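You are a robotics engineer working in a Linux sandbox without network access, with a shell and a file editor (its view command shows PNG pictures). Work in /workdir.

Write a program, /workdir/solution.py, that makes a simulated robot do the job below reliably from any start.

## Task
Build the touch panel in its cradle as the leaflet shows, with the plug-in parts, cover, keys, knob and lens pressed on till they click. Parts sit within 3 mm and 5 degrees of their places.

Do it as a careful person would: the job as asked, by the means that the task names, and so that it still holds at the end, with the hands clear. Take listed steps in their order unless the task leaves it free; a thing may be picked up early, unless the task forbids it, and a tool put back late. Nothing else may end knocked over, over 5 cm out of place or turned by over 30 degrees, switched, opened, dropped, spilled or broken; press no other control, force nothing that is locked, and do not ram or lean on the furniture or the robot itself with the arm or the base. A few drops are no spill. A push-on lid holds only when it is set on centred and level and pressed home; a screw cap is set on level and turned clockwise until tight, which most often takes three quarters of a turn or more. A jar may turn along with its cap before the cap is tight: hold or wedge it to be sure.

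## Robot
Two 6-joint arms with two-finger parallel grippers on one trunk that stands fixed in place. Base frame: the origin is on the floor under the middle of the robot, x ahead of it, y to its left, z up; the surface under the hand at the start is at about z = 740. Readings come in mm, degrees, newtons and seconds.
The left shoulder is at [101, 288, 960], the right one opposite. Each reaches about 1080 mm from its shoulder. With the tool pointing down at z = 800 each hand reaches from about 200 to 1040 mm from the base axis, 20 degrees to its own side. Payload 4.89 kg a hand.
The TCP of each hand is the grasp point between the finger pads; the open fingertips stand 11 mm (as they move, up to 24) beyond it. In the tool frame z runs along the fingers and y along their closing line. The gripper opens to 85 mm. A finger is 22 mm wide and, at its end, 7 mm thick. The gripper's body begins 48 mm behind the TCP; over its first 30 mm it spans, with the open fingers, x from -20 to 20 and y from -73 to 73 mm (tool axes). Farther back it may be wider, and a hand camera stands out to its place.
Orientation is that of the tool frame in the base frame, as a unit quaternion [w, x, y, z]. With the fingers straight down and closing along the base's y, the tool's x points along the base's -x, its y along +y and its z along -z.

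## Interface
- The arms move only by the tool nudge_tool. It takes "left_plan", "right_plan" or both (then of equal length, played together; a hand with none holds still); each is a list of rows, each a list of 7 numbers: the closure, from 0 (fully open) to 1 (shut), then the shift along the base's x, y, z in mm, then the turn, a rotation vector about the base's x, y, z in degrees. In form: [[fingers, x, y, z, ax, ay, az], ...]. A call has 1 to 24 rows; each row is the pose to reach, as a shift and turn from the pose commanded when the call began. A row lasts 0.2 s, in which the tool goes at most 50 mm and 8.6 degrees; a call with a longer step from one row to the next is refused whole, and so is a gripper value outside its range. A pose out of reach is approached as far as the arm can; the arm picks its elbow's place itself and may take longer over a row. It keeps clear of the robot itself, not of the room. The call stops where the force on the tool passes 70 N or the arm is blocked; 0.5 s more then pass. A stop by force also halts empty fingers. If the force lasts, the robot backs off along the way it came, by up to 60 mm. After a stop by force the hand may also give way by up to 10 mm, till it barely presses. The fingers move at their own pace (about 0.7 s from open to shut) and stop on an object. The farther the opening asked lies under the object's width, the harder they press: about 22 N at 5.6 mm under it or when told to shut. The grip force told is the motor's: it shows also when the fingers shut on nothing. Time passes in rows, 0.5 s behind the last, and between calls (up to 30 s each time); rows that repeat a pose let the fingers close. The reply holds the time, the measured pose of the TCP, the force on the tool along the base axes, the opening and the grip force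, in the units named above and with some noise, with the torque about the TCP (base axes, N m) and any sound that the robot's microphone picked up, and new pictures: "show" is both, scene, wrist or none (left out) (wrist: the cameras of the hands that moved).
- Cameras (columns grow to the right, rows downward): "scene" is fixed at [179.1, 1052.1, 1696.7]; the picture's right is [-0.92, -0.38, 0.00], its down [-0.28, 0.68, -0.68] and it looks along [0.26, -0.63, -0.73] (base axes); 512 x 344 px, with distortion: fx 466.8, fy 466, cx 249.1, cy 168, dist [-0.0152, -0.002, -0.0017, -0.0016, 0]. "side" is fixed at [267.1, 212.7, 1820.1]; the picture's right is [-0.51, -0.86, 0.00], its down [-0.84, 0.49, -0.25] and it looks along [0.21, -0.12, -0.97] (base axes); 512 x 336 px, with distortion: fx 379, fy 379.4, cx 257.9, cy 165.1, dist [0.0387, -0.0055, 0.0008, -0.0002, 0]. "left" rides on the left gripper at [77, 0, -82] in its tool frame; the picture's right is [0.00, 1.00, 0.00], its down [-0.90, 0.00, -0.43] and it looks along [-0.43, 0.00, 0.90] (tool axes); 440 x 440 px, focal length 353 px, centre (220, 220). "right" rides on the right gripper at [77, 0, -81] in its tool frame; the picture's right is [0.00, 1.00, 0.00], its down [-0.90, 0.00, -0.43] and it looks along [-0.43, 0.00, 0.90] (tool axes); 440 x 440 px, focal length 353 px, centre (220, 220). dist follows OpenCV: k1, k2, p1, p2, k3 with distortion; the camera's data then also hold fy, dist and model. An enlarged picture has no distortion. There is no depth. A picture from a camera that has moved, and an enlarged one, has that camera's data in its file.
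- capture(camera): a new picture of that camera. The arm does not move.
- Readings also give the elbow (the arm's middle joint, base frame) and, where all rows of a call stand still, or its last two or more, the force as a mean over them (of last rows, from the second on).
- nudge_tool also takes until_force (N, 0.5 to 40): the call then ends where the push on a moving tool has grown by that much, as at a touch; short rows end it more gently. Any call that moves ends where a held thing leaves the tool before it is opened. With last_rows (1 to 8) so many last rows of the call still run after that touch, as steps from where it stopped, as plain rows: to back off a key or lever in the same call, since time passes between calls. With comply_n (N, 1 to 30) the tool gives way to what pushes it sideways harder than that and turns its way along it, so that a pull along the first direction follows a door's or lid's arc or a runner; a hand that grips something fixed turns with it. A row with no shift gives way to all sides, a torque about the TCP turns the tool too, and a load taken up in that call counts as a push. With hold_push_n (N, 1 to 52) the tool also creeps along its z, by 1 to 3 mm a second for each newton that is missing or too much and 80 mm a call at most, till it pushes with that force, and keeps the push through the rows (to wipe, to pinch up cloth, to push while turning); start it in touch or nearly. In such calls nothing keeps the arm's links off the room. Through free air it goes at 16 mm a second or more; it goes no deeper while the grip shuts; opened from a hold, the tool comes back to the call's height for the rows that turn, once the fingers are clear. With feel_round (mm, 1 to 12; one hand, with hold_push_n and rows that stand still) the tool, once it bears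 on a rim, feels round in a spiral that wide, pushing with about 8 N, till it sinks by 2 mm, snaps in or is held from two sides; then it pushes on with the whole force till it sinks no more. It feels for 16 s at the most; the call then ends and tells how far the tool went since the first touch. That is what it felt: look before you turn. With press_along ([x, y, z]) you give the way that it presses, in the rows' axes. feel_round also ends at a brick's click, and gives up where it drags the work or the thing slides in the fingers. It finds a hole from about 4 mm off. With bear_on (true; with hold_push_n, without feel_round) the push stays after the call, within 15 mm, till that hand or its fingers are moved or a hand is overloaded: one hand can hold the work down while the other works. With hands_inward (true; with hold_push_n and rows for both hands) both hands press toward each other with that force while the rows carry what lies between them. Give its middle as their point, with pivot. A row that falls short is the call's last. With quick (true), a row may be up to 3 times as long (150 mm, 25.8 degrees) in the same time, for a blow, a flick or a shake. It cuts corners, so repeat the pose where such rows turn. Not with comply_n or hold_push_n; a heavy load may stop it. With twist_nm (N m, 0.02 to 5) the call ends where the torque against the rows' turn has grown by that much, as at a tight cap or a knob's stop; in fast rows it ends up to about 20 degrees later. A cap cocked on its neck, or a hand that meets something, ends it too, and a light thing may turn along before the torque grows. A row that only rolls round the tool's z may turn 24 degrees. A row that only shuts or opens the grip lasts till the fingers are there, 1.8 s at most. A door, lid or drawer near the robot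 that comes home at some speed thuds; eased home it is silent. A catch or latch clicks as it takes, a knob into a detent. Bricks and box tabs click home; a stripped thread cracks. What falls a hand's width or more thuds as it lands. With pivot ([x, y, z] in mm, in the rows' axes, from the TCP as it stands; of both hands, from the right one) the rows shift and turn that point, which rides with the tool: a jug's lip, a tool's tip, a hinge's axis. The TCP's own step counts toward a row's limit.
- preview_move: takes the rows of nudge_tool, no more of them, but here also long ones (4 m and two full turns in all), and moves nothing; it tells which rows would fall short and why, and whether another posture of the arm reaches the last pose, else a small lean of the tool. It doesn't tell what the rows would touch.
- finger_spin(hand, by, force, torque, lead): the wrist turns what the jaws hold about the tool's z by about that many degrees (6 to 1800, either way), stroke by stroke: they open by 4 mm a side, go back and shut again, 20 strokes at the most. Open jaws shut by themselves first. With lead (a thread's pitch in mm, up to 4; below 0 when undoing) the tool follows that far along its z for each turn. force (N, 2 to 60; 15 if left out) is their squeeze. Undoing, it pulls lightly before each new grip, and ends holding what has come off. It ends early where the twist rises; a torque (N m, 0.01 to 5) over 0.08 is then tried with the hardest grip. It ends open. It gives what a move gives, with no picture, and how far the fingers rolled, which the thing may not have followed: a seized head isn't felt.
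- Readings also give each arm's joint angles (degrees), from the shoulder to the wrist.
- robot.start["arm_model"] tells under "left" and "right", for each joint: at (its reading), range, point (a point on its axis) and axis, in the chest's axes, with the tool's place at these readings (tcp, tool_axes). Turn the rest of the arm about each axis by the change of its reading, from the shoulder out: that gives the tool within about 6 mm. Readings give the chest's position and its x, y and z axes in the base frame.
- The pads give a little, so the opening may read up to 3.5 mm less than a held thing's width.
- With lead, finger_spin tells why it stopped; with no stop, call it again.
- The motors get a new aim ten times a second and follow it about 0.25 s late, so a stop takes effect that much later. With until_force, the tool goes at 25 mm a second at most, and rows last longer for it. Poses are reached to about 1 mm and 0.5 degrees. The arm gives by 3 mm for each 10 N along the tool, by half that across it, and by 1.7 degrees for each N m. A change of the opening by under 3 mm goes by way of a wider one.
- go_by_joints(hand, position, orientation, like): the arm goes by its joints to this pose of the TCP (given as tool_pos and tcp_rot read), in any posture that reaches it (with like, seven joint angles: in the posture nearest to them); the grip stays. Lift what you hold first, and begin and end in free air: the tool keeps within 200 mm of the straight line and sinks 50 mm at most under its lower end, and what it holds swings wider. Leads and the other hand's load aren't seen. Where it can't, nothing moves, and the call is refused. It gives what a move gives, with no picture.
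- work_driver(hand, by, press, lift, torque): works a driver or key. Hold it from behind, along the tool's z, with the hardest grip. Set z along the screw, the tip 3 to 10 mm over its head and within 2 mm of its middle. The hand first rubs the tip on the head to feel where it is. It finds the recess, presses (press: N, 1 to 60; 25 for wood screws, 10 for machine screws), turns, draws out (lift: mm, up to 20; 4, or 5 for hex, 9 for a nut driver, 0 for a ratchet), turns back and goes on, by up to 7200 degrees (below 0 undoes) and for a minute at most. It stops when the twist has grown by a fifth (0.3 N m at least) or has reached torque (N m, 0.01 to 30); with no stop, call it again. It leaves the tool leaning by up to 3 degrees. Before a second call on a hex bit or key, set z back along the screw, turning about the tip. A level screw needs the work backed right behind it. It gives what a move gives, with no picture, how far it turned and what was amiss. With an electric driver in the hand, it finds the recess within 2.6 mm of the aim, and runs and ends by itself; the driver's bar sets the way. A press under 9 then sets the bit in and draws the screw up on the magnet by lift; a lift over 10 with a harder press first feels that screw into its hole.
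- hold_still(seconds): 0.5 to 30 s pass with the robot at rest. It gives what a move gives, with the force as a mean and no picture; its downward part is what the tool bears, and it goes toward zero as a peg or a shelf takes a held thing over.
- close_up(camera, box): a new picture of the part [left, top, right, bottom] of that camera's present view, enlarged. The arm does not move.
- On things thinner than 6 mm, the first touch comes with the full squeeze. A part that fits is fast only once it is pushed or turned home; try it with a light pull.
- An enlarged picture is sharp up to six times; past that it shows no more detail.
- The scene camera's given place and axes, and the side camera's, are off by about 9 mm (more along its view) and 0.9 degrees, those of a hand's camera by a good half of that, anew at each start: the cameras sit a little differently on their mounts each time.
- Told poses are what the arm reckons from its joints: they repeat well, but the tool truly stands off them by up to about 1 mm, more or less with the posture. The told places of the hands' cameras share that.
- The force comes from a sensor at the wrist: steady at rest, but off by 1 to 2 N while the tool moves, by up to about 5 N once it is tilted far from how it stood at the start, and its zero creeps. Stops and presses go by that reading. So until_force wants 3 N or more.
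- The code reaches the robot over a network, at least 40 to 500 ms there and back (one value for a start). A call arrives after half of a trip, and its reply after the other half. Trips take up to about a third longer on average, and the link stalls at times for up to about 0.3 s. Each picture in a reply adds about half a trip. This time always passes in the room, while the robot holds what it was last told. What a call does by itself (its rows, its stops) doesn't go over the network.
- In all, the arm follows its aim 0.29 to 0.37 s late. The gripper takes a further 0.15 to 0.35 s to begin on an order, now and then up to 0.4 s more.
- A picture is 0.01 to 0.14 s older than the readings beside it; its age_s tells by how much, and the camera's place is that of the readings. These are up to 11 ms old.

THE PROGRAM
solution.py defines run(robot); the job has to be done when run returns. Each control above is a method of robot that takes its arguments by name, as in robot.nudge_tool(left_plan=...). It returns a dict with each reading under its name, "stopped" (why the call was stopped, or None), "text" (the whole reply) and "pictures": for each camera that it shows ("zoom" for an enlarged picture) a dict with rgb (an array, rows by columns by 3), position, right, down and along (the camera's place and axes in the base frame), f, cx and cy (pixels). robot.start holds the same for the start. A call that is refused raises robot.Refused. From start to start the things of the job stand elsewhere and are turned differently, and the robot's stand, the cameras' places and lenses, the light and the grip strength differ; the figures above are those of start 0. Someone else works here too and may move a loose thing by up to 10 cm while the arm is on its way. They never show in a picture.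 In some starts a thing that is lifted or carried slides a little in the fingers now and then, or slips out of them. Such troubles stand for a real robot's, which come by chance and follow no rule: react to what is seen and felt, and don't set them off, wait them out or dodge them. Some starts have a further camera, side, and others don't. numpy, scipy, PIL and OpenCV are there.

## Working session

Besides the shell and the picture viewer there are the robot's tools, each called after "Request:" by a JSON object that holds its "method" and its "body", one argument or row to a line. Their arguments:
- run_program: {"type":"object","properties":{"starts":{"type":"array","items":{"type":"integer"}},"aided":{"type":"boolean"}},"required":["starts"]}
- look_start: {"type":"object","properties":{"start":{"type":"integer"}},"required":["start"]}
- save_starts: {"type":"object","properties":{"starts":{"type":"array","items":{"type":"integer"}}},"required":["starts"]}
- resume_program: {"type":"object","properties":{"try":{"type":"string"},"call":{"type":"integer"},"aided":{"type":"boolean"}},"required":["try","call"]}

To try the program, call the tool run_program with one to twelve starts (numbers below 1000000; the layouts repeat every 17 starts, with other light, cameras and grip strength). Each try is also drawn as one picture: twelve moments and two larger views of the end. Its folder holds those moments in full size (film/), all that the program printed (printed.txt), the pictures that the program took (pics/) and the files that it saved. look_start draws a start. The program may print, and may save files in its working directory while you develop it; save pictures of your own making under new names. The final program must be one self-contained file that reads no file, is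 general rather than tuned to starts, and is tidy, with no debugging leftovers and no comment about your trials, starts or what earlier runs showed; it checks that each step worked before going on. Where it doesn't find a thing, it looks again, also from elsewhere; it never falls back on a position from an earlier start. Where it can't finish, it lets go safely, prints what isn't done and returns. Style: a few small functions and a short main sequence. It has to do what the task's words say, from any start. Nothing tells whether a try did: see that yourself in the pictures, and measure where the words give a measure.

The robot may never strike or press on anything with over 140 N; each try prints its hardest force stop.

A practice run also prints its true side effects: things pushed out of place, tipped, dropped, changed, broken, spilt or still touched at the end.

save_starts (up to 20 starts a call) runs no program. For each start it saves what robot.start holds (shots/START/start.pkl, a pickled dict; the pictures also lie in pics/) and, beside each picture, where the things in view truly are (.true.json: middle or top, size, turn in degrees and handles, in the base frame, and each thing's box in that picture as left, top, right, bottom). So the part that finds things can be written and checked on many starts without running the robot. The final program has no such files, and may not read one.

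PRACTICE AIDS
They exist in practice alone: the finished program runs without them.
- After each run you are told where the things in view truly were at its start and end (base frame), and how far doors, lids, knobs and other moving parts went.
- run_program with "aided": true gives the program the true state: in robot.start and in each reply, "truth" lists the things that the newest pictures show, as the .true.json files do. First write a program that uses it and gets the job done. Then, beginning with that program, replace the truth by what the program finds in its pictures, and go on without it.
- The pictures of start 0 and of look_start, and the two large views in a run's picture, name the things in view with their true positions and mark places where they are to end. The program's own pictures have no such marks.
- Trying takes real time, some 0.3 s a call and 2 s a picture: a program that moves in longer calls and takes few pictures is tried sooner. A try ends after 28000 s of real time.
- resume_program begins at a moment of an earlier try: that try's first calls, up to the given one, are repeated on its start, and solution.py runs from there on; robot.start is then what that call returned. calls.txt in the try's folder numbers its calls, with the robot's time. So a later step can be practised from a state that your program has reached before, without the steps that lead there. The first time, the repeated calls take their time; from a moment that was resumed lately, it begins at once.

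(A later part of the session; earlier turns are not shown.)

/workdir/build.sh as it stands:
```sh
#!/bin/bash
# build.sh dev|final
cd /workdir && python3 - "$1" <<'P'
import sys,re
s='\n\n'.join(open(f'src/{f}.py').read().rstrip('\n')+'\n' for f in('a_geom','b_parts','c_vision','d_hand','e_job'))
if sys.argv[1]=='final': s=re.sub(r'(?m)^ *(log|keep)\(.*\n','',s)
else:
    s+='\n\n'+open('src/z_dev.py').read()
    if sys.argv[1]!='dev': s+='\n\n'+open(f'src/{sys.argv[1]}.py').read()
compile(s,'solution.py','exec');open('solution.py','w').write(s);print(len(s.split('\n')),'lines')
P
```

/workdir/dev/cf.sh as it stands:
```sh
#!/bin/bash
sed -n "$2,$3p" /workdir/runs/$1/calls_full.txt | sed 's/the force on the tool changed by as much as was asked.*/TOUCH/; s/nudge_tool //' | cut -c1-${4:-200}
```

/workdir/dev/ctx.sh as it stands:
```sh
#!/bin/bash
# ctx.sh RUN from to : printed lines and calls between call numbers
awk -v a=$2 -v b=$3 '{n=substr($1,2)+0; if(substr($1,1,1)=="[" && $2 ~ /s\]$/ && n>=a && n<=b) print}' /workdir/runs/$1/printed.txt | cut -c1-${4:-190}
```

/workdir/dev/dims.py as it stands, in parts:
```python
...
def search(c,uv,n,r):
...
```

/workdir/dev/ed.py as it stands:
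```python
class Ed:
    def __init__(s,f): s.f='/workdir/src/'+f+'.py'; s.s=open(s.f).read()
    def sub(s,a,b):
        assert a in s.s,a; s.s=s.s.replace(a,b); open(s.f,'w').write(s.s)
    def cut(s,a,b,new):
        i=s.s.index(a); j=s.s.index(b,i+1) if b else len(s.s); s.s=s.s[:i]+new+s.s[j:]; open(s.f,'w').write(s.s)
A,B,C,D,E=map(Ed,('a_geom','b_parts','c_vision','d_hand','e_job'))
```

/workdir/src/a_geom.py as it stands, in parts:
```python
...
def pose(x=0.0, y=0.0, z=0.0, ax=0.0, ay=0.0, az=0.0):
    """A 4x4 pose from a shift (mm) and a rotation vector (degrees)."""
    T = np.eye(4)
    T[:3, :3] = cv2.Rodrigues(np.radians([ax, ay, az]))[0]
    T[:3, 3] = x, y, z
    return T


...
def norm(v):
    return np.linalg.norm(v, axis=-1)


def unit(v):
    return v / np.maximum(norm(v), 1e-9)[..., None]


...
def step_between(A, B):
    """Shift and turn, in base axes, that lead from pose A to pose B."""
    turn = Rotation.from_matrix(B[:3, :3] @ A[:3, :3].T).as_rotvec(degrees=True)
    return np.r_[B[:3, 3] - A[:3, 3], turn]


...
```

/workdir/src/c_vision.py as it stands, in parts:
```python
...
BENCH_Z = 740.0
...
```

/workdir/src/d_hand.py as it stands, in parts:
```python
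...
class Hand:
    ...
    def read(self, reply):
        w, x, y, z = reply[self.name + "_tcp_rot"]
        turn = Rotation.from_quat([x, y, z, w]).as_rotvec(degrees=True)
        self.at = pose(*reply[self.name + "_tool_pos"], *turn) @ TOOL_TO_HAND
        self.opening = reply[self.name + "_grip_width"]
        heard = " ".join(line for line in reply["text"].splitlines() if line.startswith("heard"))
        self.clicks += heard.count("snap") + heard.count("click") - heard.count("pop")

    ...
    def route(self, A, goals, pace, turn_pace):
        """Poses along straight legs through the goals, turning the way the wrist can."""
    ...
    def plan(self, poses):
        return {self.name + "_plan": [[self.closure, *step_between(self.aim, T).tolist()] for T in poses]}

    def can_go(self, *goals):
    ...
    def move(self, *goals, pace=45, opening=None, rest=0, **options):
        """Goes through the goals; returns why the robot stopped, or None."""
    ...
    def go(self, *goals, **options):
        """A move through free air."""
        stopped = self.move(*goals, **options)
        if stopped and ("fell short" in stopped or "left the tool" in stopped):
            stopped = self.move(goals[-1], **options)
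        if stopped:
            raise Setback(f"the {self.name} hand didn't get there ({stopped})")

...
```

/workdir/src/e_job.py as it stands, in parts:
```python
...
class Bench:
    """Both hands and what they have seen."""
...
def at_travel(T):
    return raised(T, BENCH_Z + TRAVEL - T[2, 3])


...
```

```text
                                                                                                                                                                                                                                                                                                                                                                                                                                                                                                                                                                                                                                                                                                                                                                                                                                                                                                                                                                                                                                                                                                                                                                                                                                                                                                                                                                                                                                                                                                                                                                                                                                                                                                                                                                                                                                                                                                                                                                                                                                                                                                                     [483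] SETBACK it can't be drawn clear
[642] SETBACK it can't be drawn clear
[819] SETBACK it can't be drawn clear
[1016] SETBACK it can't be drawn clear
[1210] SETBACK it can't be drawn clear
[1370] SETBACK it can't be drawn clear
[1544] SETBACK it can't be drawn clear
[1738] SETBACK it can't be drawn clear
[1920] SETBACK it can't be drawn clear
[2018] SETBACK the right hand can't look at [236. 357.]
[2022] RESULT 8 ['cover glass'] 0
[2022] real 2648 cpu 746

start 4: the program ran to its end; ended at 989 s after 688 calls; force stops 0; side effects: none; picture: runs/018_start4/film.png
truly, at the start (base frame, mm): back shell middle [573.0, 318.0, 761.0], turned -90.0 degrees; circuit board middle [401.0, 355.0, 747.0], turned -109.0 degrees; spacer middle [568.0, 2.0, 751.0], turned -78.0 degrees; spacer middle [622.0, 42.0, 751.0], turned -130.0 degrees; spacer middle [468.0, 241.0, 751.0], turned -75.0 degrees; spacer middle [581.0, 43.0, 751.0], turned -31.0 degrees; display carrier middle [380.0, -135.0, 746.0], turned -90.0 degrees; display module middle [613.0, 475.0, 743.0], turned -21.0 degrees; cover glass middle [546.0, -308.0, 748.0], turned 1.0 degrees; relay middle [325.0, 215.0, 748.0], turned -28.0 degrees; relay middle [295.0, 137.0, 748.0], turned 51.0 degrees; terminal block middle [251.0, 120.0, 748.0], turned -132.0 degrees; buzzer middle [573.0, 93.0, 747.0], turned 160.0 degrees; front cover middle [508.0, -157.0, 768.0], turned -96.0 degrees; green key cap middle [213.0, -32.0, 748.0], turned 41.0 degrees; yellow key cap middle [314.0, -26.0, 748.0], turned -56.0 degrees
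truly, at the end (base frame, mm): back shell middle [460.0, 100.0, 771.0], turned -90.0 degrees; circuit board middle [459.0, 100.0, 767.0], turned -90.0 degrees; spacer middle [418.0, 172.0, 773.0], turned -32.0 degrees; spacer middle [502.0, 172.0, 773.0], turned -106.0 degrees; spacer middle [418.0, 28.0, 773.0], turned -15.0 degrees; spacer middle [502.0, 28.0, 773.0], turned -2.0 degrees; display carrier middle [459.0, 100.0, 790.0], turned -90.0 degrees; display module middle [473.0, 112.0, 790.0], turned 90.0 degrees; cover glass middle [473.0, 112.0, 795.0], turned 90.0 degrees; relay middle [440.0, 144.0, 770.0], turned -90.0 degrees; relay middle [478.0, 144.0, 770.0], turned 90.0 degrees; terminal block middle [440.0, 54.0, 770.0], turned -90.0 degrees; buzzer middle [478.0, 54.0, 769.0], turned 144.0 degrees; front cover middle [460.0, 100.0, 786.0], turned -90.0 degrees; green key cap middle [427.0, 154.0, 804.0], turned 91.0 degrees; yellow key cap middle [427.0, 124.0, 804.0], turned -180.0 degrees
] CHECK knob [-0.    0.3  -0.43 -0.09  0.04 -0.  ] 0.96 0.94
[688 989s] RESULT 0 [] 0
The touch panel is built.
[688 989s] real 983 cpu 137
                                                                                                                                                                                                                                                                                                                                                                                                                                                                                                                                                                                                                                                                                                                                                                                                                                                                                                                                                                                                                                                                                                                                                                                                                                                                             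                                                                                                                                                                                                                                                                                                                                                                                                                                                                                                                                                                                                                                                                                                                                                                                                                                                                                                       [387] SETBACK it slipped in the fingers
[388] LOST display module (475.8 115.1 818.2 yaw -90.3 tilt 0.2) 42.4
[480] SETBACK it slipped in the fingers
[481] LOST front cover (508.1 -156.6 818.9 yaw -95.7 tilt 0.4) 0.0
[688] RESULT 0 [] 0
[688] real 983 cpu 137

start 6: the program ran to its end; ended at 1652 s after 846 calls; force stops 0; side effects: none; picture: runs/018_start6/film.png
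truly, at the start (base frame, mm): back shell middle [723.0, 272.0, 761.0], turned -86.0 degrees; circuit board middle [558.0, 285.0, 747.0], turned -111.0 degrees; spacer middle [428.0, -35.0, 751.0], turned 85.0 degrees; spacer middle [506.0, 135.0, 751.0], turned 76.0 degrees; spacer middle [486.0, -75.0, 751.0], turned -28.0 degrees; spacer middle [731.0, -69.0, 751.0], turned -131.0 degrees; display carrier middle [530.0, -185.0, 746.0], turned -90.0 degrees; display module middle [643.0, 452.0, 751.0], turned 9.0 degrees; cover glass middle [605.0, -379.0, 747.0], turned 10.0 degrees; relay middle [455.0, 80.0, 748.0], turned 56.0 degrees; relay middle [464.0, 419.0, 748.0], turned -138.0 degrees; terminal block middle [442.0, 156.0, 748.0], turned 170.0 degrees; buzzer middle [417.0, 26.0, 747.0], turned 27.0 degrees; front cover middle [670.0, -185.0, 768.0], turned -90.0 degrees; green key cap middle [513.0, -322.0, 748.0], turned -85.0 degrees; yellow key cap middle [392.0, -279.0, 748.0], turned -166.0 degrees
truly, at the end (base frame, mm): back shell middle [610.0, 51.0, 771.0], turned -90.0 degrees; circuit board middle [611.0, 50.0, 767.0], turned -90.0 degrees; spacer middle [652.0, -21.0, 773.0], turned 40.0 degrees; spacer middle [568.0, 123.0, 773.0], turned 47.0 degrees; spacer middle [652.0, 123.0, 773.0], turned 23.0 degrees; spacer middle [569.0, -21.0, 773.0], turned -102.0 degrees; display carrier middle [610.0, 51.0, 790.0], turned -90.0 degrees; display module middle [625.0, 63.0, 790.0], turned 90.0 degrees; cover glass middle [624.0, 63.0, 795.0], turned 90.0 degrees; relay middle [592.0, 94.0, 770.0], turned 90.0 degrees; relay middle [630.0, 94.0, 770.0], turned -90.0 degrees; buzzer middle [630.0, 4.0, 769.0], turned 87.0 degrees; front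 cover middle [610.0, 51.0, 786.0], turned -90.0 degrees; green key cap middle [578.0, 105.0, 804.0], turned -90.0 degrees; yellow key cap middle [577.0, 75.0, 804.0], turned -180.0 degrees; blue key cap middle [577.0, 45.0, 804.0], turned 0.0 degrees
K knob [-0.12  0.62 -0.3   0.12 -0.08  0.  ] 0.92 0.92
[846 1652s] RESULT 0 [] 0
The touch panel is built.
[846 1652s] real 1523 cpu 278
                                                                                                                                                                                                                                                                                                                                                                                                                                                                                                                                                                                                                                                                                                                                                                                                                                                                                                                                                                                                                                                                                                                                                                                                                                                                                                                                                                                                                                                                                                                                                                                                                                                                                                                                                                                                                                                                                                                                                                                                                                                                                           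                                                                                         [170] SETBACK it slipped in the fingers
[171] LOST terminal block (523.2 75.3 809.5 yaw -53.6 tilt 0.1) 0.0
[224] SETBACK it slipped in the fingers
[225] LOST terminal block (459.6 203.1 785.1 yaw -29.7 tilt 89.9) 15.7
[846] RESULT 0 [] 0
[846] real 1523 cpu 278

start 7: the program ran to its end; ended at 1145 s after 638 calls; force stops 0; side effects: none; picture: runs/018_start7/film.png
truly, at the start (base frame, mm): back shell middle [615.0, 361.0, 761.0], turned -93.0 degrees; circuit board middle [474.0, 373.0, 747.0], turned 84.0 degrees; spacer middle [392.0, 80.0, 751.0], turned 139.0 degrees; spacer middle [683.0, 160.0, 751.0], turned -88.0 degrees; spacer middle [450.0, -244.0, 751.0], turned -100.0 degrees; spacer middle [704.0, -56.0, 751.0], turned -129.0 degrees; display carrier middle [476.0, -132.0, 746.0], turned -87.0 degrees; display module middle [591.0, 505.0, 751.0], turned 1.0 degrees; cover glass middle [612.0, -308.0, 749.0], turned -1.0 degrees; relay middle [443.0, 530.0, 748.0], turned 165.0 degrees; relay middle [582.0, 236.0, 748.0], turned -9.0 degrees; terminal block middle [344.0, 272.0, 748.0], turned 114.0 degrees; buzzer middle [681.0, 114.0, 747.0], turned -33.0 degrees; front cover middle [620.0, -135.0, 768.0], turned -90.0 degrees; green key cap middle [390.0, -6.0, 748.0], turned -31.0 degrees; yellow key cap middle [545.0, -18.0, 748.0], turned -83.0 degrees
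truly, at the end (base frame, mm): back shell middle [560.0, 100.0, 771.0], turned -90.0 degrees; circuit board middle [559.0, 99.0, 767.0], turned -90.0 degrees; spacer middle [518.0, 172.0, 773.0], turned -130.0 degrees; spacer middle [602.0, 172.0, 773.0], turned -116.0 degrees; spacer middle [602.0, 27.0, 773.0], turned -157.0 degrees; spacer middle [518.0, 28.0, 773.0], turned -159.0 degrees; display carrier middle [559.0, 99.0, 790.0], turned -90.0 degrees; display module middle [573.0, 111.0, 790.0], turned 90.0 degrees; cover glass middle [573.0, 111.0, 795.0], turned 90.0 degrees; relay middle [540.0, 143.0, 770.0], turned 90.0 degrees; relay middle [578.0, 143.0, 770.0], turned -90.0 degrees; terminal block middle [540.0, 53.0, 770.0], turned 90.0 degrees; buzzer middle [578.0, 53.0, 769.0], turned -33.0 degrees; front cover middle [560.0, 100.0, 786.0], turned -90.0 degrees; green key cap middle [527.0, 154.0, 804.0], turned -90.0 degrees; yellow key cap middle [527.0, 124.0, 804.0], turned -90.0 degrees
[629 1126s] host [-0.   0.3 -0.   0.  -0.   0. ] 0.8 27
[630 1129s] settled [-0.01  0.26 15.87  0.23  0.05  0.05]
[631 1133s]    >> heard: snap
[631 1133s] down 5 [ 0.39  0.56  1.07  0.15 -0.03 -0.11] 1
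[637 1140s] CHECK knob [-0.16  0.   -0.81 -0.21  0.17  0.  ] 0.94 0.94
[638 1145s] RESULT 0 [] 0
The touch panel is built.
[638 1145s] real 1050 cpu 124
                                                                                                                                                                                                                                                                                                                                                                                                                                                                                                                                                                                                                                                                                                                                                                                                                                                                                                                                                                                                                                                                                                                                                                                                                                                                                                                                                                                                                                                                                                                                                                                                                                                                                                                                                                                                                                                                                                                                                                                                                                                                                                                                                                                    [638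] RESULT 0 [] 0
[638] real 1050 cpu 124

start 8: the program ran to its end; ended at 1340 s after 886 calls; force stops 0; side effects: none; picture: runs/018_start8/film.png
truly, at the start (base frame, mm): back shell middle [627.0, 366.0, 761.0], turned -89.0 degrees; circuit board middle [470.0, 487.0, 747.0], turned -54.0 degrees; spacer middle [370.0, -44.0, 751.0], turned 108.0 degrees; spacer middle [741.0, 220.0, 751.0], turned 139.0 degrees; spacer middle [478.0, 145.0, 751.0], turned 8.0 degrees; spacer middle [762.0, 123.0, 751.0], turned 145.0 degrees; display carrier middle [551.0, -98.0, 746.0], turned -78.0 degrees; display module middle [658.0, 598.0, 743.0], turned -10.0 degrees; cover glass middle [569.0, -254.0, 747.0], turned -17.0 degrees; relay middle [447.0, 140.0, 748.0], turned 79.0 degrees; relay middle [401.0, 232.0, 748.0], turned -128.0 degrees; terminal block middle [603.0, 18.0, 748.0], turned 173.0 degrees; buzzer middle [499.0, 99.0, 747.0], turned 75.0 degrees; front cover middle [712.0, -92.0, 768.0], turned -100.0 degrees; green key cap middle [453.0, 73.0, 748.0], turned -162.0 degrees; yellow key cap middle [478.0, -255.0, 748.0], turned -148.0 degrees
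truly, at the end (base frame, mm): back shell middle [610.0, 150.0, 771.0], turned -90.0 degrees; circuit board middle [611.0, 149.0, 767.0], turned -90.0 degrees; spacer middle [652.0, 222.0, 773.0], turned 110.0 degrees; spacer middle [652.0, 78.0, 773.0], turned 140.0 degrees; spacer middle [569.0, 78.0, 773.0], turned 23.0 degrees; spacer middle [569.0, 222.0, 773.0], turned 146.0 degrees; display carrier middle [610.0, 150.0, 790.0], turned -90.0 degrees; display module middle [624.0, 162.0, 790.0], turned 90.0 degrees; cover glass middle [624.0, 162.0, 795.0], turned 90.0 degrees; relay middle [592.0, 194.0, 770.0], turned 90.0 degrees; relay middle [630.0, 193.0, 770.0], turned -90.0 degrees; terminal block middle [592.0, 104.0, 770.0], turned 91.0 degrees; buzzer middle [630.0, 103.0, 769.0], turned 31.0 degrees; front cover middle [610.0, 150.0, 786.0], turned -90.0 degrees; green key cap middle [577.0, 204.0, 804.0], turned 180.0 degrees; yellow key cap middle [577.0, 174.0, 804.0], turned -90.0 degrees
eard: snap
[879 1330s] down 8 [-0.78 -0.24  0.01  0.07  0.25  0.01] 1
[885 1336s] CHECK knob [-1.06  0.29 -0.96 -0.27 -0.39 -0.  ] 0.97 0.96
[886 1340s] RESULT 0 [] 0
The touch panel is built.
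[886 1340s] real 1381 cpu 179
                                                                                                                                                                                                                                                                                                                                                                                                                                                                                                                                                                                                                                                                                                                                                                                                                                                                                                                                                                                                                                                                                                                                                                                                                                                                                                                                                                                                                                                                                                                                                                                                                                                                                                                                                                                                                                                                                                                                                                                                                                                                                                                                                                                    [362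] SETBACK something is in the way of the fingers
[411] SETBACK something is in the way of the fingers
[579] SECURE front cover 0
[886] RESULT 0 [] 0
[886] real 1381 cpu 179

start 11: the program ran to its end; ended at 1404 s after 918 calls; force stops 0; side effects: none; picture: runs/018_start11/film.png
truly, at the start (base frame, mm): back shell middle [626.0, 280.0, 761.0], turned -77.0 degrees; circuit board middle [474.0, 298.0, 747.0], turned -89.0 degrees; spacer middle [416.0, 110.0, 751.0], turned -55.0 degrees; spacer middle [383.0, 94.0, 751.0], turned 123.0 degrees; spacer middle [427.0, 67.0, 751.0], turned -119.0 degrees; spacer middle [454.0, 177.0, 751.0], turned 171.0 degrees; display carrier middle [469.0, -168.0, 746.0], turned -89.0 degrees; display module middle [496.0, 450.0, 746.0], turned 3.0 degrees; cover glass middle [636.0, -371.0, 748.0], turned 6.0 degrees; relay middle [346.0, 196.0, 748.0], turned 39.0 degrees; relay middle [404.0, 459.0, 748.0], turned 137.0 degrees; terminal block middle [666.0, -75.0, 748.0], turned -40.0 degrees; buzzer middle [427.0, -42.0, 747.0], turned -73.0 degrees; front cover middle [620.0, -201.0, 768.0], turned -88.0 degrees; green key cap middle [462.0, -433.0, 748.0], turned 7.0 degrees; yellow key cap middle [429.0, 23.0, 748.0], turned -57.0 degrees
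truly, at the end (base frame, mm): back shell middle [560.0, 50.0, 771.0], turned -90.0 degrees; circuit board middle [560.0, 50.0, 767.0], turned -90.0 degrees; spacer middle [602.0, -22.0, 773.0], turned -84.0 degrees; spacer middle [518.0, -22.0, 773.0], turned 138.0 degrees; spacer middle [518.0, 122.0, 773.0], turned -117.0 degrees; spacer middle [602.0, 122.0, 773.0], turned -174.0 degrees; display carrier middle [559.0, 51.0, 790.0], turned -90.0 degrees; display module middle [573.0, 63.0, 790.0], turned 90.0 degrees; cover glass middle [636.0, -371.0, 748.0], turned 6.0 degrees; relay middle [578.0, 94.0, 770.0], turned -89.0 degrees; terminal block middle [541.0, 4.0, 770.0], turned -90.0 degrees; buzzer middle [579.0, 4.0, 769.0], turned -57.0 degrees; front cover middle [620.0, -201.0, 768.0], turned -88.0 degrees; green key cap middle [462.0, -433.0, 748.0], turned 7.0 degrees; yellow key cap middle [429.0, 23.0, 748.0], turned -57.0 degrees; blue key cap middle [503.0, -424.0, 748.0], turned -101.0 degrees
                                                                                                                                                                                                                                                                                                                                                                                                                                                                                                                                                                                                                                                                                                                                                                                                                                                                                                                                                                                                                                                                                                                                                                                                                                                                                                                                                                                                                   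                                                                                                                                                                                                                                                                                                                                                                                                                                                                                                                                                                                                                                                                                                                            [491] SETBACK it can't be drawn clear
[538] SETBACK it can't be drawn clear
[585] SETBACK it can't be drawn clear
[632] SETBACK it can't be drawn clear
[679] SETBACK it can't be drawn clear
[726] SETBACK it can't be drawn clear
[773] SETBACK it can't be drawn clear
[820] SETBACK it can't be drawn clear
[867] SETBACK it can't be drawn clear
[914] SETBACK it can't be drawn clear
[918] RESULT 8 ['cover glass'] 0
[918] real 1270 cpu 195

start 12: the program ran to its end; ended at 1265 s after 1386 calls; force stops 0; side effects: none; picture: runs/018_start12/film.png
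truly, at the start (base frame, mm): back shell middle [526.0, 301.0, 761.0], turned -83.0 degrees; circuit board middle [388.0, 283.0, 747.0], turned -94.0 degrees; spacer middle [318.0, 416.0, 751.0], turned -80.0 degrees; spacer middle [312.0, -69.0, 751.0], turned -134.0 degrees; spacer middle [277.0, 220.0, 751.0], turned 127.0 degrees; spacer middle [593.0, 77.0, 751.0], turned 155.0 degrees; display carrier middle [366.0, -191.0, 746.0], turned -89.0 degrees; display module middle [490.0, 450.0, 751.0], turned 0.0 degrees; cover glass middle [529.0, -346.0, 749.0], turned -1.0 degrees; relay middle [312.0, 14.0, 748.0], turned -152.0 degrees; relay middle [239.0, -181.0, 748.0], turned 57.0 degrees; terminal block middle [292.0, 65.0, 748.0], turned -130.0 degrees; buzzer middle [601.0, -9.0, 747.0], turned -21.0 degrees; front cover middle [511.0, -204.0, 768.0], turned -98.0 degrees; green key cap middle [323.0, -304.0, 748.0], turned 99.0 degrees; yellow key cap middle [249.0, -315.0, 748.0], turned -58.0 degrees
truly, at the end (base frame, mm): back shell middle [460.0, 50.0, 771.0], turned -90.0 degrees; circuit board middle [460.0, 50.0, 767.0], turned -90.0 degrees; spacer middle [419.0, -21.0, 773.0], turned -35.0 degrees; spacer middle [419.0, 123.0, 773.0], turned 53.0 degrees; spacer middle [503.0, 122.0, 773.0], turned 156.0 degrees; display carrier middle [461.0, 51.0, 790.0], turned -90.0 degrees; display module middle [475.0, 63.0, 790.0], turned 90.0 degrees; cover glass middle [474.0, 63.0, 795.0], turned 90.0 degrees; relay middle [441.0, 94.0, 770.0], turned -90.0 degrees; relay middle [479.0, 94.0, 770.0], turned 90.0 degrees; terminal block middle [441.0, 4.0, 770.0], turned 90.0 degrees; buzzer middle [479.0, 4.0, 769.0], turned -36.0 degrees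; front cover middle [460.0, 50.0, 786.0], turned -90.0 degrees; green key cap middle [427.0, 104.0, 804.0], turned 90.0 degrees; yellow key cap middle [249.0, -315.0, 748.0], turned -58.0 degrees; blue key cap middle [310.0, -394.0, 748.0], turned -66.0 degrees
                                                                                                                                                                                                                                                                                                                                                                                                                                                                                                                                                                                                                                                                                                                                                                                                                                                                                                                                                                                                                                                                                                                                                                                                                                                                                                                                                                                                                                                                                                                                                                                                                                                                                                                                                                                                                                                                                                                                                                                                                                                                                                      [724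] SETBACK no grasp of it is in reach
[797] SETBACK no grasp of it is in reach
[870] SETBACK no grasp of it is in reach
[943] SETBACK no grasp of it is in reach
[1016] SETBACK no grasp of it is in reach
[1089] SETBACK no grasp of it is in reach
[1162] SETBACK no grasp of it is in reach
[1235] SETBACK no grasp of it is in reach
[1308] SETBACK no grasp of it is in reach
[1381] SETBACK no grasp of it is in reach
[1386] RESULT 5 ['yellow key cap'] 0
[1386] real 1578 cpu 175

start 14: the program ran to its end; ended at 1215 s after 698 calls; force stops 0; side effects: none; picture: runs/018_start14/film.png
truly, at the start (base frame, mm): back shell middle [734.0, 360.0, 761.0], turned -92.0 degrees; circuit board middle [586.0, 323.0, 747.0], turned 104.0 degrees; spacer middle [806.0, 13.0, 751.0], turned -163.0 degrees; spacer middle [806.0, 89.0, 751.0], turned 59.0 degrees; spacer middle [473.0, 152.0, 751.0], turned 165.0 degrees; spacer middle [802.0, 141.0, 751.0], turned -129.0 degrees; display carrier middle [528.0, -353.0, 746.0], turned 1.0 degrees; display module middle [755.0, 531.0, 749.0], turned 9.0 degrees; cover glass middle [780.0, -270.0, 746.0], turned -11.0 degrees; relay middle [541.0, 482.0, 748.0], turned -47.0 degrees; relay middle [445.0, 242.0, 748.0], turned 126.0 degrees; terminal block middle [451.0, 44.0, 748.0], turned -60.0 degrees; buzzer middle [442.0, 337.0, 747.0], turned -177.0 degrees; front cover middle [625.0, -104.0, 768.0], turned -179.0 degrees; green key cap middle [541.0, 93.0, 748.0], turned 63.0 degrees; yellow key cap middle [543.0, 42.0, 748.0], turned 163.0 degrees
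truly, at the end (base frame, mm): back shell middle [660.0, 100.0, 771.0], turned -90.0 degrees; circuit board middle [661.0, 99.0, 767.0], turned -90.0 degrees; spacer middle [619.0, 172.0, 773.0], turned -150.0 degrees; spacer middle [703.0, 171.0, 773.0], turned 72.0 degrees; spacer middle [619.0, 27.0, 773.0], turned -155.0 degrees; spacer middle [703.0, 27.0, 773.0], turned -129.0 degrees; display carrier middle [661.0, 99.0, 790.0], turned -90.0 degrees; display module middle [674.0, 111.0, 790.0], turned 90.0 degrees; cover glass middle [674.0, 111.0, 795.0], turned 90.0 degrees; relay middle [680.0, 143.0, 770.0], turned -90.0 degrees; relay middle [642.0, 143.0, 770.0], turned 90.0 degrees; terminal block middle [642.0, 53.0, 770.0], turned -90.0 degrees; buzzer middle [680.0, 53.0, 769.0], turned 107.0 degrees; front cover middle [660.0, 100.0, 786.0], turned -90.0 degrees; green key cap middle [627.0, 153.0, 804.0], turned 0.0 degrees; yellow key cap middle [627.0, 123.0, 804.0], turned 90.0 degrees
 0.01] 0.7 24
[690 1197s] settled [ 0.32  0.23 15.62 -0.28 -0.   -0.1 ]
[691 1202s]    >> heard: snap
[691 1202s] down 5 [ 0.72  0.33  0.32 -0.2  -0.09 -0.1 ] 1
[697 1209s] CHECK knob [ 0.6  -1.08 -0.22 -0.24  0.32  0.  ] 0.9 0.9
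[698 1215s] RESULT 0 [] 0
The touch panel is built.
[698 1215s] real 1184 cpu 134
                                                                                                                                                                                                                                                                                                                                                                                                                                                                                                                                                                                                                                                                                                                                                                                                                                                                                                                                                                                                                                                                                                                                                                                                                                                                                                                                                                                                                                                                                                                                                                                                                                                                                                                                                                                                                                                                                                                                                                                                                                                                                                                                                                                    [296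] SETBACK it doesn't lie there any more
[698] RESULT 0 [] 0
[698] real 1184 cpu 134

start 15: the program ran to its end; ended at 1107 s after 868 calls; force stops 0; side effects: none; picture: runs/018_start15/film.png
truly, at the start (base frame, mm): back shell middle [633.0, 405.0, 761.0], turned -80.0 degrees; circuit board middle [465.0, 386.0, 747.0], turned -90.0 degrees; spacer middle [707.0, 85.0, 751.0], turned -35.0 degrees; spacer middle [665.0, 155.0, 751.0], turned 126.0 degrees; spacer middle [452.0, 176.0, 751.0], turned -138.0 degrees; spacer middle [364.0, 274.0, 751.0], turned 143.0 degrees; display carrier middle [410.0, -315.0, 746.0], turned -65.0 degrees; display module middle [539.0, 581.0, 748.0], turned 13.0 degrees; cover glass middle [677.0, -284.0, 746.0], turned 6.0 degrees; relay middle [485.0, 517.0, 748.0], turned 102.0 degrees; relay middle [464.0, 1.0, 748.0], turned 159.0 degrees; terminal block middle [396.0, 165.0, 748.0], turned 64.0 degrees; buzzer middle [403.0, 35.0, 747.0], turned -99.0 degrees; front cover middle [633.0, -67.0, 768.0], turned 21.0 degrees; green key cap middle [423.0, -59.0, 748.0], turned 140.0 degrees; yellow key cap middle [438.0, 63.0, 748.0], turned 164.0 degrees
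truly, at the end (base frame, mm): back shell middle [560.0, 150.0, 771.0], turned -90.0 degrees; circuit board middle [560.0, 150.0, 767.0], turned -90.0 degrees; spacer middle [518.0, 78.0, 773.0], turned -123.0 degrees; spacer middle [518.0, 222.0, 773.0], turned -143.0 degrees; display carrier middle [561.0, 150.0, 790.0], turned -90.0 degrees; display module middle [575.0, 162.0, 790.0], turned 90.0 degrees; cover glass middle [677.0, -284.0, 746.0], turned 6.0 degrees; relay middle [541.0, 194.0, 770.0], turned 89.0 degrees; terminal block middle [541.0, 104.0, 770.0], turned 90.0 degrees; buzzer middle [579.0, 103.0, 769.0], turned -84.0 degrees; front cover middle [633.0, -67.0, 768.0], turned 21.0 degrees; green key cap middle [423.0, -59.0, 748.0], turned 140.0 degrees; yellow key cap middle [438.0, 63.0, 748.0], turned 164.0 degrees; blue key cap middle [354.0, 229.0, 748.0], turned -172.0 degrees; red key cap middle [436.0, -123.0, 748.0], turned -50.0 degrees; rotary knob middle [418.0, 225.0, 748.0], turned -24.0 degrees
                                                                                                                                                                                                                                                                                                                                                                                                                                                                                                                                                                                                                                                                                                                                                                                                                                                                                                                                                                                                                                                                                                                                                                                                                                                                                                                                                                                                    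                                                                                                                                                                                                                                                                                                                                                                                                                                                                                                                                                                                                                                                                                                                                           [441] SETBACK it can't be drawn clear
[488] SETBACK it can't be drawn clear
[535] SETBACK it can't be drawn clear
[582] SETBACK it can't be drawn clear
[629] SETBACK it can't be drawn clear
[676] SETBACK it can't be drawn clear
[723] SETBACK it can't be drawn clear
[770] SETBACK it can't be drawn clear
[817] SETBACK it can't be drawn clear
[864] SETBACK it can't be drawn clear
[868] RESULT 8 ['cover glass'] 0
[868] real 1159 cpu 180

start 16: the program ran to its end; ended at 911 s after 632 calls; force stops 0; side effects: none; picture: runs/018_start16/film.png
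truly, at the start (base frame, mm): back shell middle [685.0, 401.0, 761.0], turned -98.0 degrees; circuit board middle [539.0, 383.0, 747.0], turned -91.0 degrees; spacer middle [478.0, 229.0, 751.0], turned 64.0 degrees; spacer middle [446.0, 250.0, 751.0], turned -87.0 degrees; spacer middle [495.0, 45.0, 751.0], turned 159.0 degrees; spacer middle [423.0, 197.0, 751.0], turned 46.0 degrees; display carrier middle [523.0, -92.0, 746.0], turned -88.0 degrees; display module middle [640.0, 550.0, 751.0], turned 0.0 degrees; cover glass middle [717.0, -246.0, 746.0], turned 23.0 degrees; relay middle [432.0, 105.0, 748.0], turned 47.0 degrees; relay middle [406.0, 351.0, 748.0], turned -18.0 degrees; terminal block middle [435.0, 156.0, 748.0], turned 77.0 degrees; buzzer middle [757.0, -69.0, 747.0], turned -39.0 degrees; front cover middle [667.0, -84.0, 768.0], turned -95.0 degrees; green key cap middle [481.0, 160.0, 748.0], turned 65.0 degrees; yellow key cap middle [566.0, -218.0, 748.0], turned -79.0 degrees
truly, at the end (base frame, mm): back shell middle [610.0, 150.0, 771.0], turned -90.0 degrees; circuit board middle [611.0, 150.0, 767.0], turned -90.0 degrees; spacer middle [652.0, 78.0, 773.0], turned 65.0 degrees; spacer middle [568.0, 79.0, 773.0], turned -71.0 degrees; spacer middle [653.0, 222.0, 773.0], turned 144.0 degrees; spacer middle [569.0, 223.0, 773.0], turned 121.0 degrees; display carrier middle [610.0, 150.0, 790.0], turned -90.0 degrees; display module middle [624.0, 163.0, 790.0], turned 90.0 degrees; cover glass middle [624.0, 162.0, 795.0], turned 90.0 degrees; relay middle [592.0, 194.0, 770.0], turned 90.0 degrees; relay middle [630.0, 194.0, 770.0], turned -90.0 degrees; terminal block middle [592.0, 104.0, 770.0], turned 90.0 degrees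; buzzer middle [630.0, 104.0, 769.0], turned -38.0 degrees; front cover middle [610.0, 150.0, 786.0], turned -90.0 degrees; green key cap middle [577.0, 204.0, 804.0], turned 0.0 degrees; yellow key cap middle [577.0, 174.0, 804.0], turned 0.0 degrees
]
[620 893s] host [-0.29  0.24 -0.   -0.    0.   -0.  ] 0.47 15
[624 897s] settled [ 0.15  0.33 15.7  -0.11  0.05  0.32]
[625 902s]    >> heard: snap
[625 902s] down 5 [-0.05 -0.07 -0.3  -0.11 -0.11  0.32] 1
[631 908s] CHECK knob [ 0.04  0.19 -0.33 -0.17 -0.02  0.  ] 0.95 0.95
[632 911s] RESULT 0 [] 0
The touch panel is built.
[632 911s] real 916 cpu 122
                                                                                                                                                                                                                                                                                                                                                                                                                                                                                                                                                                                                                                                                                                                                                                                                                                                                                                                                                                                                                                                                                                                                                                                                                                                                                                                                                                                                                                                                                                                                                                                                                                                                                                                                                                                                                                                              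                                                                                                                                                                                                                                                                                                                      [632] RESULT 0 [] 0
[632] real 916 cpu 122
```

```bash
cd /workdir; dev/ctx.sh 018_start11 430 495; echo; dev/ctx.sh 018_start15 385 442; echo; dev/ctx.sh 018_start3 380 490;  echo; dev/cf.sh 018_start11 463 468 400
```

```text
[430 840s] down 5 [ 0.38  0.49  1.23  0.06  0.03 -0.36] 0
[436 848s] CHECK display module [-1.1   0.09  1.85  0.06  0.07  0.12] 0.94 0.25
[436 848s] ===== cover glass
[436 848s] leads cover glass [(0.77, [494.0, 452.0]), (0.76, [645.0, -369.0]), (0.53, [589.0, -160.0]), (0.49, [474.0, 350.0]), (0.49, [477.0, 249.0]), (0.35, [535.0, -28.0]), (0.34, [496.0,
[439 861s] inspect cover glass []
[449 878s] leads cover glass [(0.47, [550.0, 128.0]), (0.47, [615.0, 107.0]), (0.23, [283.0, 314.0]), (0.22, [797.0, 726.0]), (0.22, [398.0, 726.0])]
[449 878s] search [(0.23, [283.0, 314.0, 738.0]), (0.22, [797.0, 726.0, 740.0]), (0.22, [398.0, 726.0, 740.0])]
[453 891s] inspect cover glass [(0.53, [636.7, -373.2]), (0.04, [631.9, -262.0])]
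[462 908s] poses cover glass [(19.8, 0.77, 14, 1), (19.8, 0.76, 14, 1), (16.7, 0.65, 15, 1), (13.8, 0.52, 4, 1), (13.4, 0.51, 3, 1), (12.2, 0.46, 5, 1)]
[462 908s] study cover glass 0.77 (636.2 -370.3 747.1 yaw 5.4 tilt 14.3) -0.9
[463 908s] grasp right 0.38 (637.0 -374.9 768.1 yaw 5.4 tilt 14.3) (572.5 62.8 813.8 yaw 89.8 tilt 0.0) 54 0
[491 921s] SETBACK it can't be drawn clear

[387 652s] held [([-0.4, -0.4, 0.6, -0.0, -0.2, 0.0], 0.96), ([-0.4, -0.4, 0.6, -0.0, -0.2, 0.0], 0.96)]
[389 657s] held [([-0.9, -0.0, 0.7, 0.0, 0.6, 0.0], 0.77), ([-0.9, -0.0, 0.8, 0.0, 0.7, 0.0], 0.77)]
[391 660s] held [([-0.7, 0.2, 0.6, 0.2, 0.6, 0.0], 0.77), ([-0.7, 0.2, 0.6, 0.2, 0.6, 0.0], 0.77)]
[391 660s] host [-0.2  -0.66  0.03 -0.   -0.   -0.03] 0.9 306
[392 662s] settled [-0.15  0.04 15.44  0.2  -0.27  0.13]
[393 666s] down 5 [ 0.15  0.24  1.44 -0.05 -0.19  0.13] 0
[399 673s] CHECK display module [-0.05 -1.1   1.77  0.15  0.02  0.04] 0.96 0.26
[399 673s] ===== cover glass
[399 673s] leads cover glass [(0.87, [675.0, -286.0]), (0.74, [699.0, -291.0]), (0.66, [636.0, 343.0]), (0.6, [542.0, 577.0]), (0.54, [463.0, 439.0]), (0.52, [642.0, -26.0]), (0.5, [467.0, 3
[403 690s] inspect cover glass [(0.63, [678.5, -285.9])]
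[412 705s] poses cover glass [(21.5, 0.81, 9, 1), (21.4, 0.81, 8, 1), (21.4, 0.81, 9, 1), (21.3, 0.8, 9, 1), (18.7, 0.7, 7, 1), (18.7, 0.69, 10, 1)]
[412 705s] study cover glass 0.81 (677.0 -284.1 744.4 yaw 6.2 tilt 9.2) -0.3
[413 705s] grasp right 0.33 (677.4 -287.1 764.8 yaw 6.2 tilt 9.2) (574.3 162.8 813.4 yaw 89.8 tilt 0.1) 54 0
[441 715s] SETBACK it can't be drawn clear

[382 573s] held [([0.4, 0.4, -0.1, 0.5, -0.2, 0.0], 0.91), ([0.4, 0.4, -0.1, 0.5, -0.2, 0.0], 0.91)]
[384 577s] held [([0.1, 0.3, -0.3, 0.4, 0.0, 0.0], 0.93), ([0.1, 0.3, -0.2, 0.4, 0.0, 0.0], 0.92)]
[386 579s] held [([0.2, -0.0, -0.3, 0.5, 0.0, 0.1], 0.92), ([0.2, -0.0, -0.3, 0.5, 0.0, 0.1], 0.93)]
[386 579s] host [ 0.43 -0.42 -0.    0.    0.    0.02] 0.75 80
[390 584s] settled [-0.25 -0.73 14.76 -0.07 -0.09 -0.04]
[391 588s] down 5 [-0.25 -0.23  0.76  0.01 -0.17 -0.04] 0
[397 595s] CHECK display carrier [-0.25 -0.73  0.97  0.26 -0.25 -0.17] 0.87 0.51
[397 595s] ===== display module
[397 595s] leads display module [(0.89, [550.0, 434.0]), (0.5, [693.0, 56.0]), (0.5, [622.0, -242.0]), (0.4, [642.0, 255.0]), (0.4, [581.0, -185.0]), (0.38, [591.0, 177.0]), (0.32, [559.0, -
[401 609s] inspect display module [(0.58, [551.3, 433.5])]
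[410 624s] poses display module [(23.9, 0.88, 10, 1), (20.6, 0.76, 9, 1), (20.2, 0.75, 10, 1), (17.6, 0.65, 4, 1), (16.5, 0.61, 1, 1), (16.2, 0.6, 6, 1)]
[410 624s] study display module 0.88 (549.9 431.6 744.9 yaw -0.4 tilt 10.1) 0.2
[415 624s] grasp left 0.88 (549.9 435.2 765.0 yaw -0.4 tilt 10.1) (524.0 11.0 806.6 yaw 90.1 tilt 0.0) 54 4
[419 639s] hover [-0.12  0.04  0.4   0.   -0.    0.07] 1.0 0.96
[420 643s] touch [-0.3 -0.2  1.   0.   0.1  0. ]
[422 646s] gripped 54.0 54 [-0.41 -0.53 -0.67  0.13  0.07  0.02]
[423 646s] ref [ 0.   -0.42 -0.08  0.   -0.03  0.15] 0.93
[426 649s] held [([-0.1, -0.3, 0.7, 0.2, -0.0, -0.1], 0.95), ([-0.1, -0.3, 0.7, 0.2, -0.0, -0.1], 0.95)]
[428 654s] held [([-0.9, -0.5, 0.7, 0.2, 0.5, -0.0], 0.8), ([-0.2, -0.4, 1.5, -0.1, 2.3, -0.4], 0.7)]
[430 656s] held [([-0.4, -0.2, 0.6, 0.3, 1.0, -0.1], 0.75), ([0.1, -0.2, 0.5, 0.2, 1.5, 0.0], 0.84)]
[430 656s] host [ 0.03 -0.54  0.11 -0.    0.   -0.  ] 0.88 396
[434 662s] settled [-0.2   0.36 15.51 -0.19 -0.09 -0.1 ]
[435 666s] down 5 [ 0.3   0.36  1.91 -0.27 -0.01 -0.1 ] 0
[441 672s] CHECK display module [ 0.3  -1.35  1.52 -0.01  0.08 -0.25] 0.96 0.25
[441 672s] ===== cover glass
[441 672s] leads cover glass [(0.83, [481.0, -437.0]), (0.75, [554.0, 434.0]), (0.58, [554.0, -308.0]), (0.53, [607.0, 291.0]), (0.51, [446.0, 201.0]), (0.5, [620.0, -246.0]), (0.49, [442.0,
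[445 686s] inspect cover glass [(0.65, [479.7, -437.9])]
[454 700s] poses cover glass [(18.3, 0.69, 10, 1), (18.2, 0.68, 9, 1), (14.3, 0.54, 8, 1), (13.7, 0.51, 11, 1), (11.5, 0.43, 6, 1), (10.6, 0.41, 7, 1)]
[454 700s] study cover glass 0.69 (478.3 -436.3 744.8 yaw 167.5 tilt 9.6) 0.1
[455 700s] grasp right 0.63 (466.0 -436.8 764.8 yaw -12.5 tilt 9.6) (523.7 0.3 813.3 yaw 89.9 tilt 0.1) 54 0
[483 712s] SETBACK it can't be drawn clear
[489 722s] inspect cover glass [(0.57, [478.2, -436.0])]

463 908.5 preview_move right 7 [0.0, -71.86, 455.84, -119.21, -0.02, -0.0, -21.49] {} -> ['every row is in reach']
464 908.5 preview_move right 1 [0.0, 19.68, -48.95, 105.36, 0.0, 0.0, -0.0] {} -> ['every row is in reach']
465 920.6 right 5 [0.0, 19.68, -48.95, 105.36, 0.0, 0.0, 0.0] {} -> [662.7, -442.4, 1038.3] [-0.3, 0.2, -0.5] 84.8 0.1 []
466 920.6 capture  0  {'camera': 'right'} -> ['taken']
467 920.6 preview_move right 5 [0.0, -13.95, -7.5, -262.99, 0.0, 0.0, 164.07] {} -> ['right hand would fall short: row 3, 4, 5 (row 3: joint 6 at its end (1 is at the shoulder); short by 22.0 mm and 109.0 degrees; another posture of the arm reaches the last pose)']
468 920.6 preview_move right 5 [0.0, -0.48, -3.89, -262.99, 0.0, 0.0, 164.07] {} -> ['right hand would fall short: row 3, 4, 5 (row 3: joint 6 at its end (1 is at the shoulder); short by 22.0 mm and 109.0 degrees; another posture of the arm reaches the last pose)']
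```

```bash
cd /workdir && dev/ctx.sh 018_start12 630 800; dev/cf.sh 018_start12 648 660 420; grep -h "DRAG" runs/018*/printed.txt | head -20; for s in 1 2 4 6 7 8 12 14 16; do echo $s; awk '/===== display module/,/===== front cover/' runs/018_start$s/printed.txt | grep " grasp " | cut -c1-150; done
```

```text
[631 994s] inspect yellow key cap [(0.59, [248.5, -316.4])]
[673 1012s] poses yellow key cap [(22.7, 0.95, 0, 1), (22.7, 0.95, 0, 1), (16.1, 0.67, 179, -1), (16.1, 0.67, 179, -1), (12.4, 0.5, 96, -1), (12.3, 0.51, 97, -1)]
[673 1012s] study yellow key cap 0.95 (248.9 -316.3 740.1 yaw 31.8 tilt 0.0) -0.2
[724 1034s] SETBACK no grasp of it is in reach
[746 1051s] inspect yellow key cap [(0.81, [249.0, -316.4])]
[797 1058s] SETBACK no grasp of it is in reach
648 1003.0 preview_move left 3 [0.0, -88.24, -94.48, 0.0, 0.0, 0.0, 165.0] {} -> ['left hand would fall short: row 1, 2, 3 (row 1: the arm would meet the other arm; short by 27.0 mm and 34.0 degrees; no clear posture reaches the last pose from here)']
649 1003.0 preview_move left 1 [0.0, -7.68, -57.86, 0.0, 0.0, 0.0, -15.0] {} -> ['left hand would fall short: row 1 (row 1: the arm would meet the other arm; short by 32.0 mm and 8.0 degrees; no clear posture reaches the last pose from here; it does with the tool turned by [-14.0, 5.0, 0.0] degrees about the base axes)']
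650 1003.0 preview_move left 3 [0.0, -63.5, -117.6, 0.0, -0.0, -0.0, -150.0] {} -> ['left hand would fall short: row 1, 2, 3 (row 1: the arm would meet the other arm; short by 16.0 mm and 26.0 degrees; no clear posture reaches the last pose from here)']
651 1003.0 preview_move left 1 [0.0, -6.53, -91.7, 0.0, 0.0, 0.0, -60.0] {} -> ['left hand would fall short: row 1 (row 1: the arm would meet the other arm; short by 64.0 mm and 42.0 degrees; no clear posture reaches the last pose from here; it does with the tool turned by [-6.0, 14.0, 0.0] degrees about the base axes)']
652 1003.0 preview_move left 2 [0.0, -29.65, -116.45, 0.0, -0.0, -0.0, -105.0] {} -> ['left hand would fall short: row 1, 2 (row 1: the arm would meet the other arm; short by 39.0 mm and 34.0 degrees; no clear posture reaches the last pose from here)']
653 1003.0 preview_move left 1 [0.0, -52.48, 12.17, 0.0, 0.0, 0.0, 75.0] {} -> ['left hand would fall short: row 1 (row 1: the arm would meet the other arm; short by 5.0 mm and 8.0 degrees; no clear posture reaches the last pose from here; it does with the tool turned by [-6.0, 14.0, 0.0] degrees about the base axes)']
654 1003.0 preview_move left 2 [0.0, -75.59, -12.58, 0.0, 0.0, 0.0, 120.0] {} -> ['left hand would fall short: row 1, 2 (row 1: the arm would meet the other arm; short by 17.0 mm and 27.0 degrees; no clear posture reaches the last pose from here)']
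655 1003.0 preview_move left 1 [0.0, -18.63, 13.32, 0.0, 0.0, 0.0, 30.0] {} -> ['every row is in reach']
656 1007.1 left 6 [0.0, -18.63, 13.32, 0.0, 0.0, 0.0, 30.0] {} -> [277.2, -227.3, 876.5] [0.2, -0.8, -0.6] 84.8 0.1 []
657 1007.1 close_up  0  {'camera': 'left', 'box': [162, 239, 294, 371]} -> ['3.33 times; it has an f, cx and cy of its own']
658 1007.1 preview_move left 3 [0.0, -55.06, -125.48, 0.0, 0.0, 0.0, 165.0] {} -> ['left hand would fall short: row 1, 2, 3 (row 1: the arm would meet the other arm; short by 24.0 mm and 30.0 degrees; no clear posture reaches the last pose from here)']
659 1007.1 preview_move left 3 [0.0, -22.07, -133.13, 0.0, -0.0, -0.0, -150.0] {} -> ['left hand would fall short: row 1, 2, 3 (row 1: the arm would meet the other arm; short by 27.0 mm and 41.0 degrees; no clear posture reaches the last pose from here)']
660 1007.1 preview_move left 2 [0.0, -72.97, -96.75, 0.0, 0.0, 0.0, 120.0] {} -> ['left hand would fall short: row 1, 2 (row 1: the arm would meet the other arm; short by 37.0 mm and 37.0 degrees; no clear posture reaches the last pose from here)']
[439 774s] DRAG cover glass [14. 79.  0.] 2.52
[433 619s] DRAG display module [14. 79.  0.] 2.47
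1
[455 834s] grasp left 0.83 (640.2 404.9 768.7 yaw -4.7 tilt 0.0) (623.8 12.4 806.5 yaw 89.8 tilt 0.0) 54 6
[493 919s] grasp right 0.42 (727.0 -398.0 763.2 yaw -4.7 tilt 5.0) (624.3 12.2 811.7 yaw 90.0 tilt 0.0) 54 0
2
[444 700s] grasp left 0.79 (726.8 446.2 769.0 yaw -6.0 tilt 0.0) (674.4 61.0 806.5 yaw 90.0 tilt 0.0) 54 4
[481 774s] grasp right 1.2 (677.6 -348.2 766.6 yaw -0.6 tilt 0.0) (674.1 49.6 811.1 yaw 89.9 tilt 0.1) 54 0
4
[377 518s] grasp left 0.9 (612.5 475.7 760.2 yaw -20.8 tilt 0.0) (474.2 112.9 806.2 yaw 90.0 tilt 0.0) 54 6
[406 561s] grasp left 28.59 (474.3 125.7 812.8 yaw 85.8 tilt 6.4) (474.2 112.9 806.2 yaw 90.0 tilt 0.0) 54 2
[448 626s] grasp right 0.54 (536.8 -308.6 766.6 yaw 1.4 tilt 7.1) (474.3 100.7 811.9 yaw 90.2 tilt 0.1) 54 0
6
[600 1193s] grasp left 0.75 (644.4 453.3 768.9 yaw 8.9 tilt 0.0) (626.0 64.2 806.7 yaw 90.1 tilt 0.1) 54 4
[635 1276s] grasp right 0.58 (617.3 -379.3 765.3 yaw 9.9 tilt 9.9) (624.8 76.4 812.4 yaw 90.0 tilt 0.1) 54 0
7
[384 680s] grasp left 0.77 (590.3 505.7 769.4 yaw 1.4 tilt 0.0) (573.1 113.2 806.8 yaw 90.5 tilt 0.0) 54 3
[423 764s] grasp right 0.36 (610.7 -308.1 767.1 yaw -1.5 tilt 0.0) (572.7 112.0 811.4 yaw 90.4 tilt 0.1) 54 0
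8
[405 572s] grasp left 2.54 (671.0 595.2 760.5 yaw -9.7 tilt 0.0) (626.0 173.4 806.5 yaw 89.8 tilt 0.0) 54 3
[429 609s] grasp left 5.4 (671.2 595.2 760.5 yaw -9.8 tilt 0.0) (626.0 173.4 806.5 yaw 89.8 tilt 0.0) 54 2
[456 652s] grasp left 0.8 (672.1 673.4 760.5 yaw -10.1 tilt 0.0) (625.9 161.4 806.5 yaw 89.8 tilt 0.0) 54 4
[509 746s] grasp right 0.41 (568.2 -253.8 763.9 yaw -16.9 tilt 5.9) (625.6 161.7 811.3 yaw 89.6 tilt 0.1) 54 0
12
[495 768s] grasp left 0.85 (490.3 449.2 769.0 yaw -0.0 tilt 0.0) (474.8 62.2 807.0 yaw 90.0 tilt 0.0) 54 6
[534 845s] grasp right 1.34 (541.5 -347.0 767.5 yaw -1.0 tilt 0.0) (475.9 74.6 812.2 yaw 89.9 tilt 0.1) 54 0
14
[400 684s] grasp left 0.71 (756.0 529.7 765.7 yaw 8.6 tilt 6.5) (672.6 109.6 806.3 yaw 90.0 tilt 0.1) 54 3
[435 764s] grasp right 0.42 (780.6 -267.4 765.4 yaw -10.8 tilt 9.9) (673.6 110.4 813.7 yaw 90.0 tilt 0.0) 54 0
[458 810s] grasp right 0.42 (793.4 -203.0 759.3 yaw -11.1 tilt 0.0) (673.3 110.5 812.1 yaw 90.0 tilt 0.0) 54 0
16
[380 525s] grasp left 0.72 (641.0 550.5 769.2 yaw 0.1 tilt 0.0) (625.1 162.6 806.7 yaw 90.3 tilt 0.0) 54 3
[418 593s] grasp right 0.31 (718.5 -245.9 764.0 yaw 22.5 tilt 5.6) (623.9 163.0 811.5 yaw 90.2 tilt 0.0) 54 0
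```

```bash
cd /workdir && python3 - <<'P'
exec(open('dev/ed.py').read())
if 'turn past half' not in D.s:
  D.sub("""        return {self.name + "_plan": [[self.closure, *step_between(self.aim, T).tolist()] for T in poses]}
""","""        \"\"\"The rows for these poses; a turn past half a turn goes on counting.\"\"\"
        rows, turn = [], np.zeros(3)
        for T in poses:
            shift, short = np.split(step_between(self.aim, T), 2)
            turn = min(short, short - 360 * unit(short), key=lambda way: norm(way - turn))
            rows.append(np.r_[self.closure, shift, turn].tolist())
        return {self.name + "_plan": rows}
""")
P
cat > src/x_reach.py <<'P'
def _run(robot):
    bench = Bench(robot); L, R = bench.hands
    print('bases', L.base, R.base)
    def pv(h, *goals):
        r = robot.preview_move(**h.plan(h.route(h.aim, goals, 500, 80)))['text']
        import re
        m = re.search(r'\(row \d+: (.*?); short by ([\d.]+)', r)
        return 'ok' if 'fall short' not in r else (m.group(1)[-9:] + ':' + m.group(2)[:-2] if m else r[:50])
    bench.park(L); bench.park(R)
    for spot in ((249, -316), (239, -181)):
        out = np.degrees(np.arctan2(*(np.array(spot) - R.base)[::-1]))
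        for lean in (0, 12, 25, 35, 45, 55):
            row = []
            for yaw in (-60, -30, 0, 30, 60):
                for flip in (0, 180):
                    H = pose(*spot, 749, az=out + yaw) @ pose(ay=lean) @ pose(z=21, az=flip)
                    row.append(pv(R, at_travel(H), H))
            print('R', spot, 'lean', lean, row)
    for park in ((330, -270, 320), (100, -450, 320), (450, -400, 320), (550, 0, 320), (330, -270, 520), (0, -450, 320)):
        bench.park(L)
        st = R.move(pose(*R.base + park[:2], BENCH_Z + park[2], az=-30))
        L.go(pose(380, 0, 875, az=-40))
        for spot in ((249, -316),):
            for lean in (0, 12, 25):
                print('L', park, st, lean, [pv(L, at_travel(H), H) for H in (pose(*spot, 749) @ pose(ay=lean) @ pose(z=21, az=y) for y in (-180, -135, -90, -45, 0, 45, 90))])
P
./build.sh x_reach
```

```text
1498 lines
```

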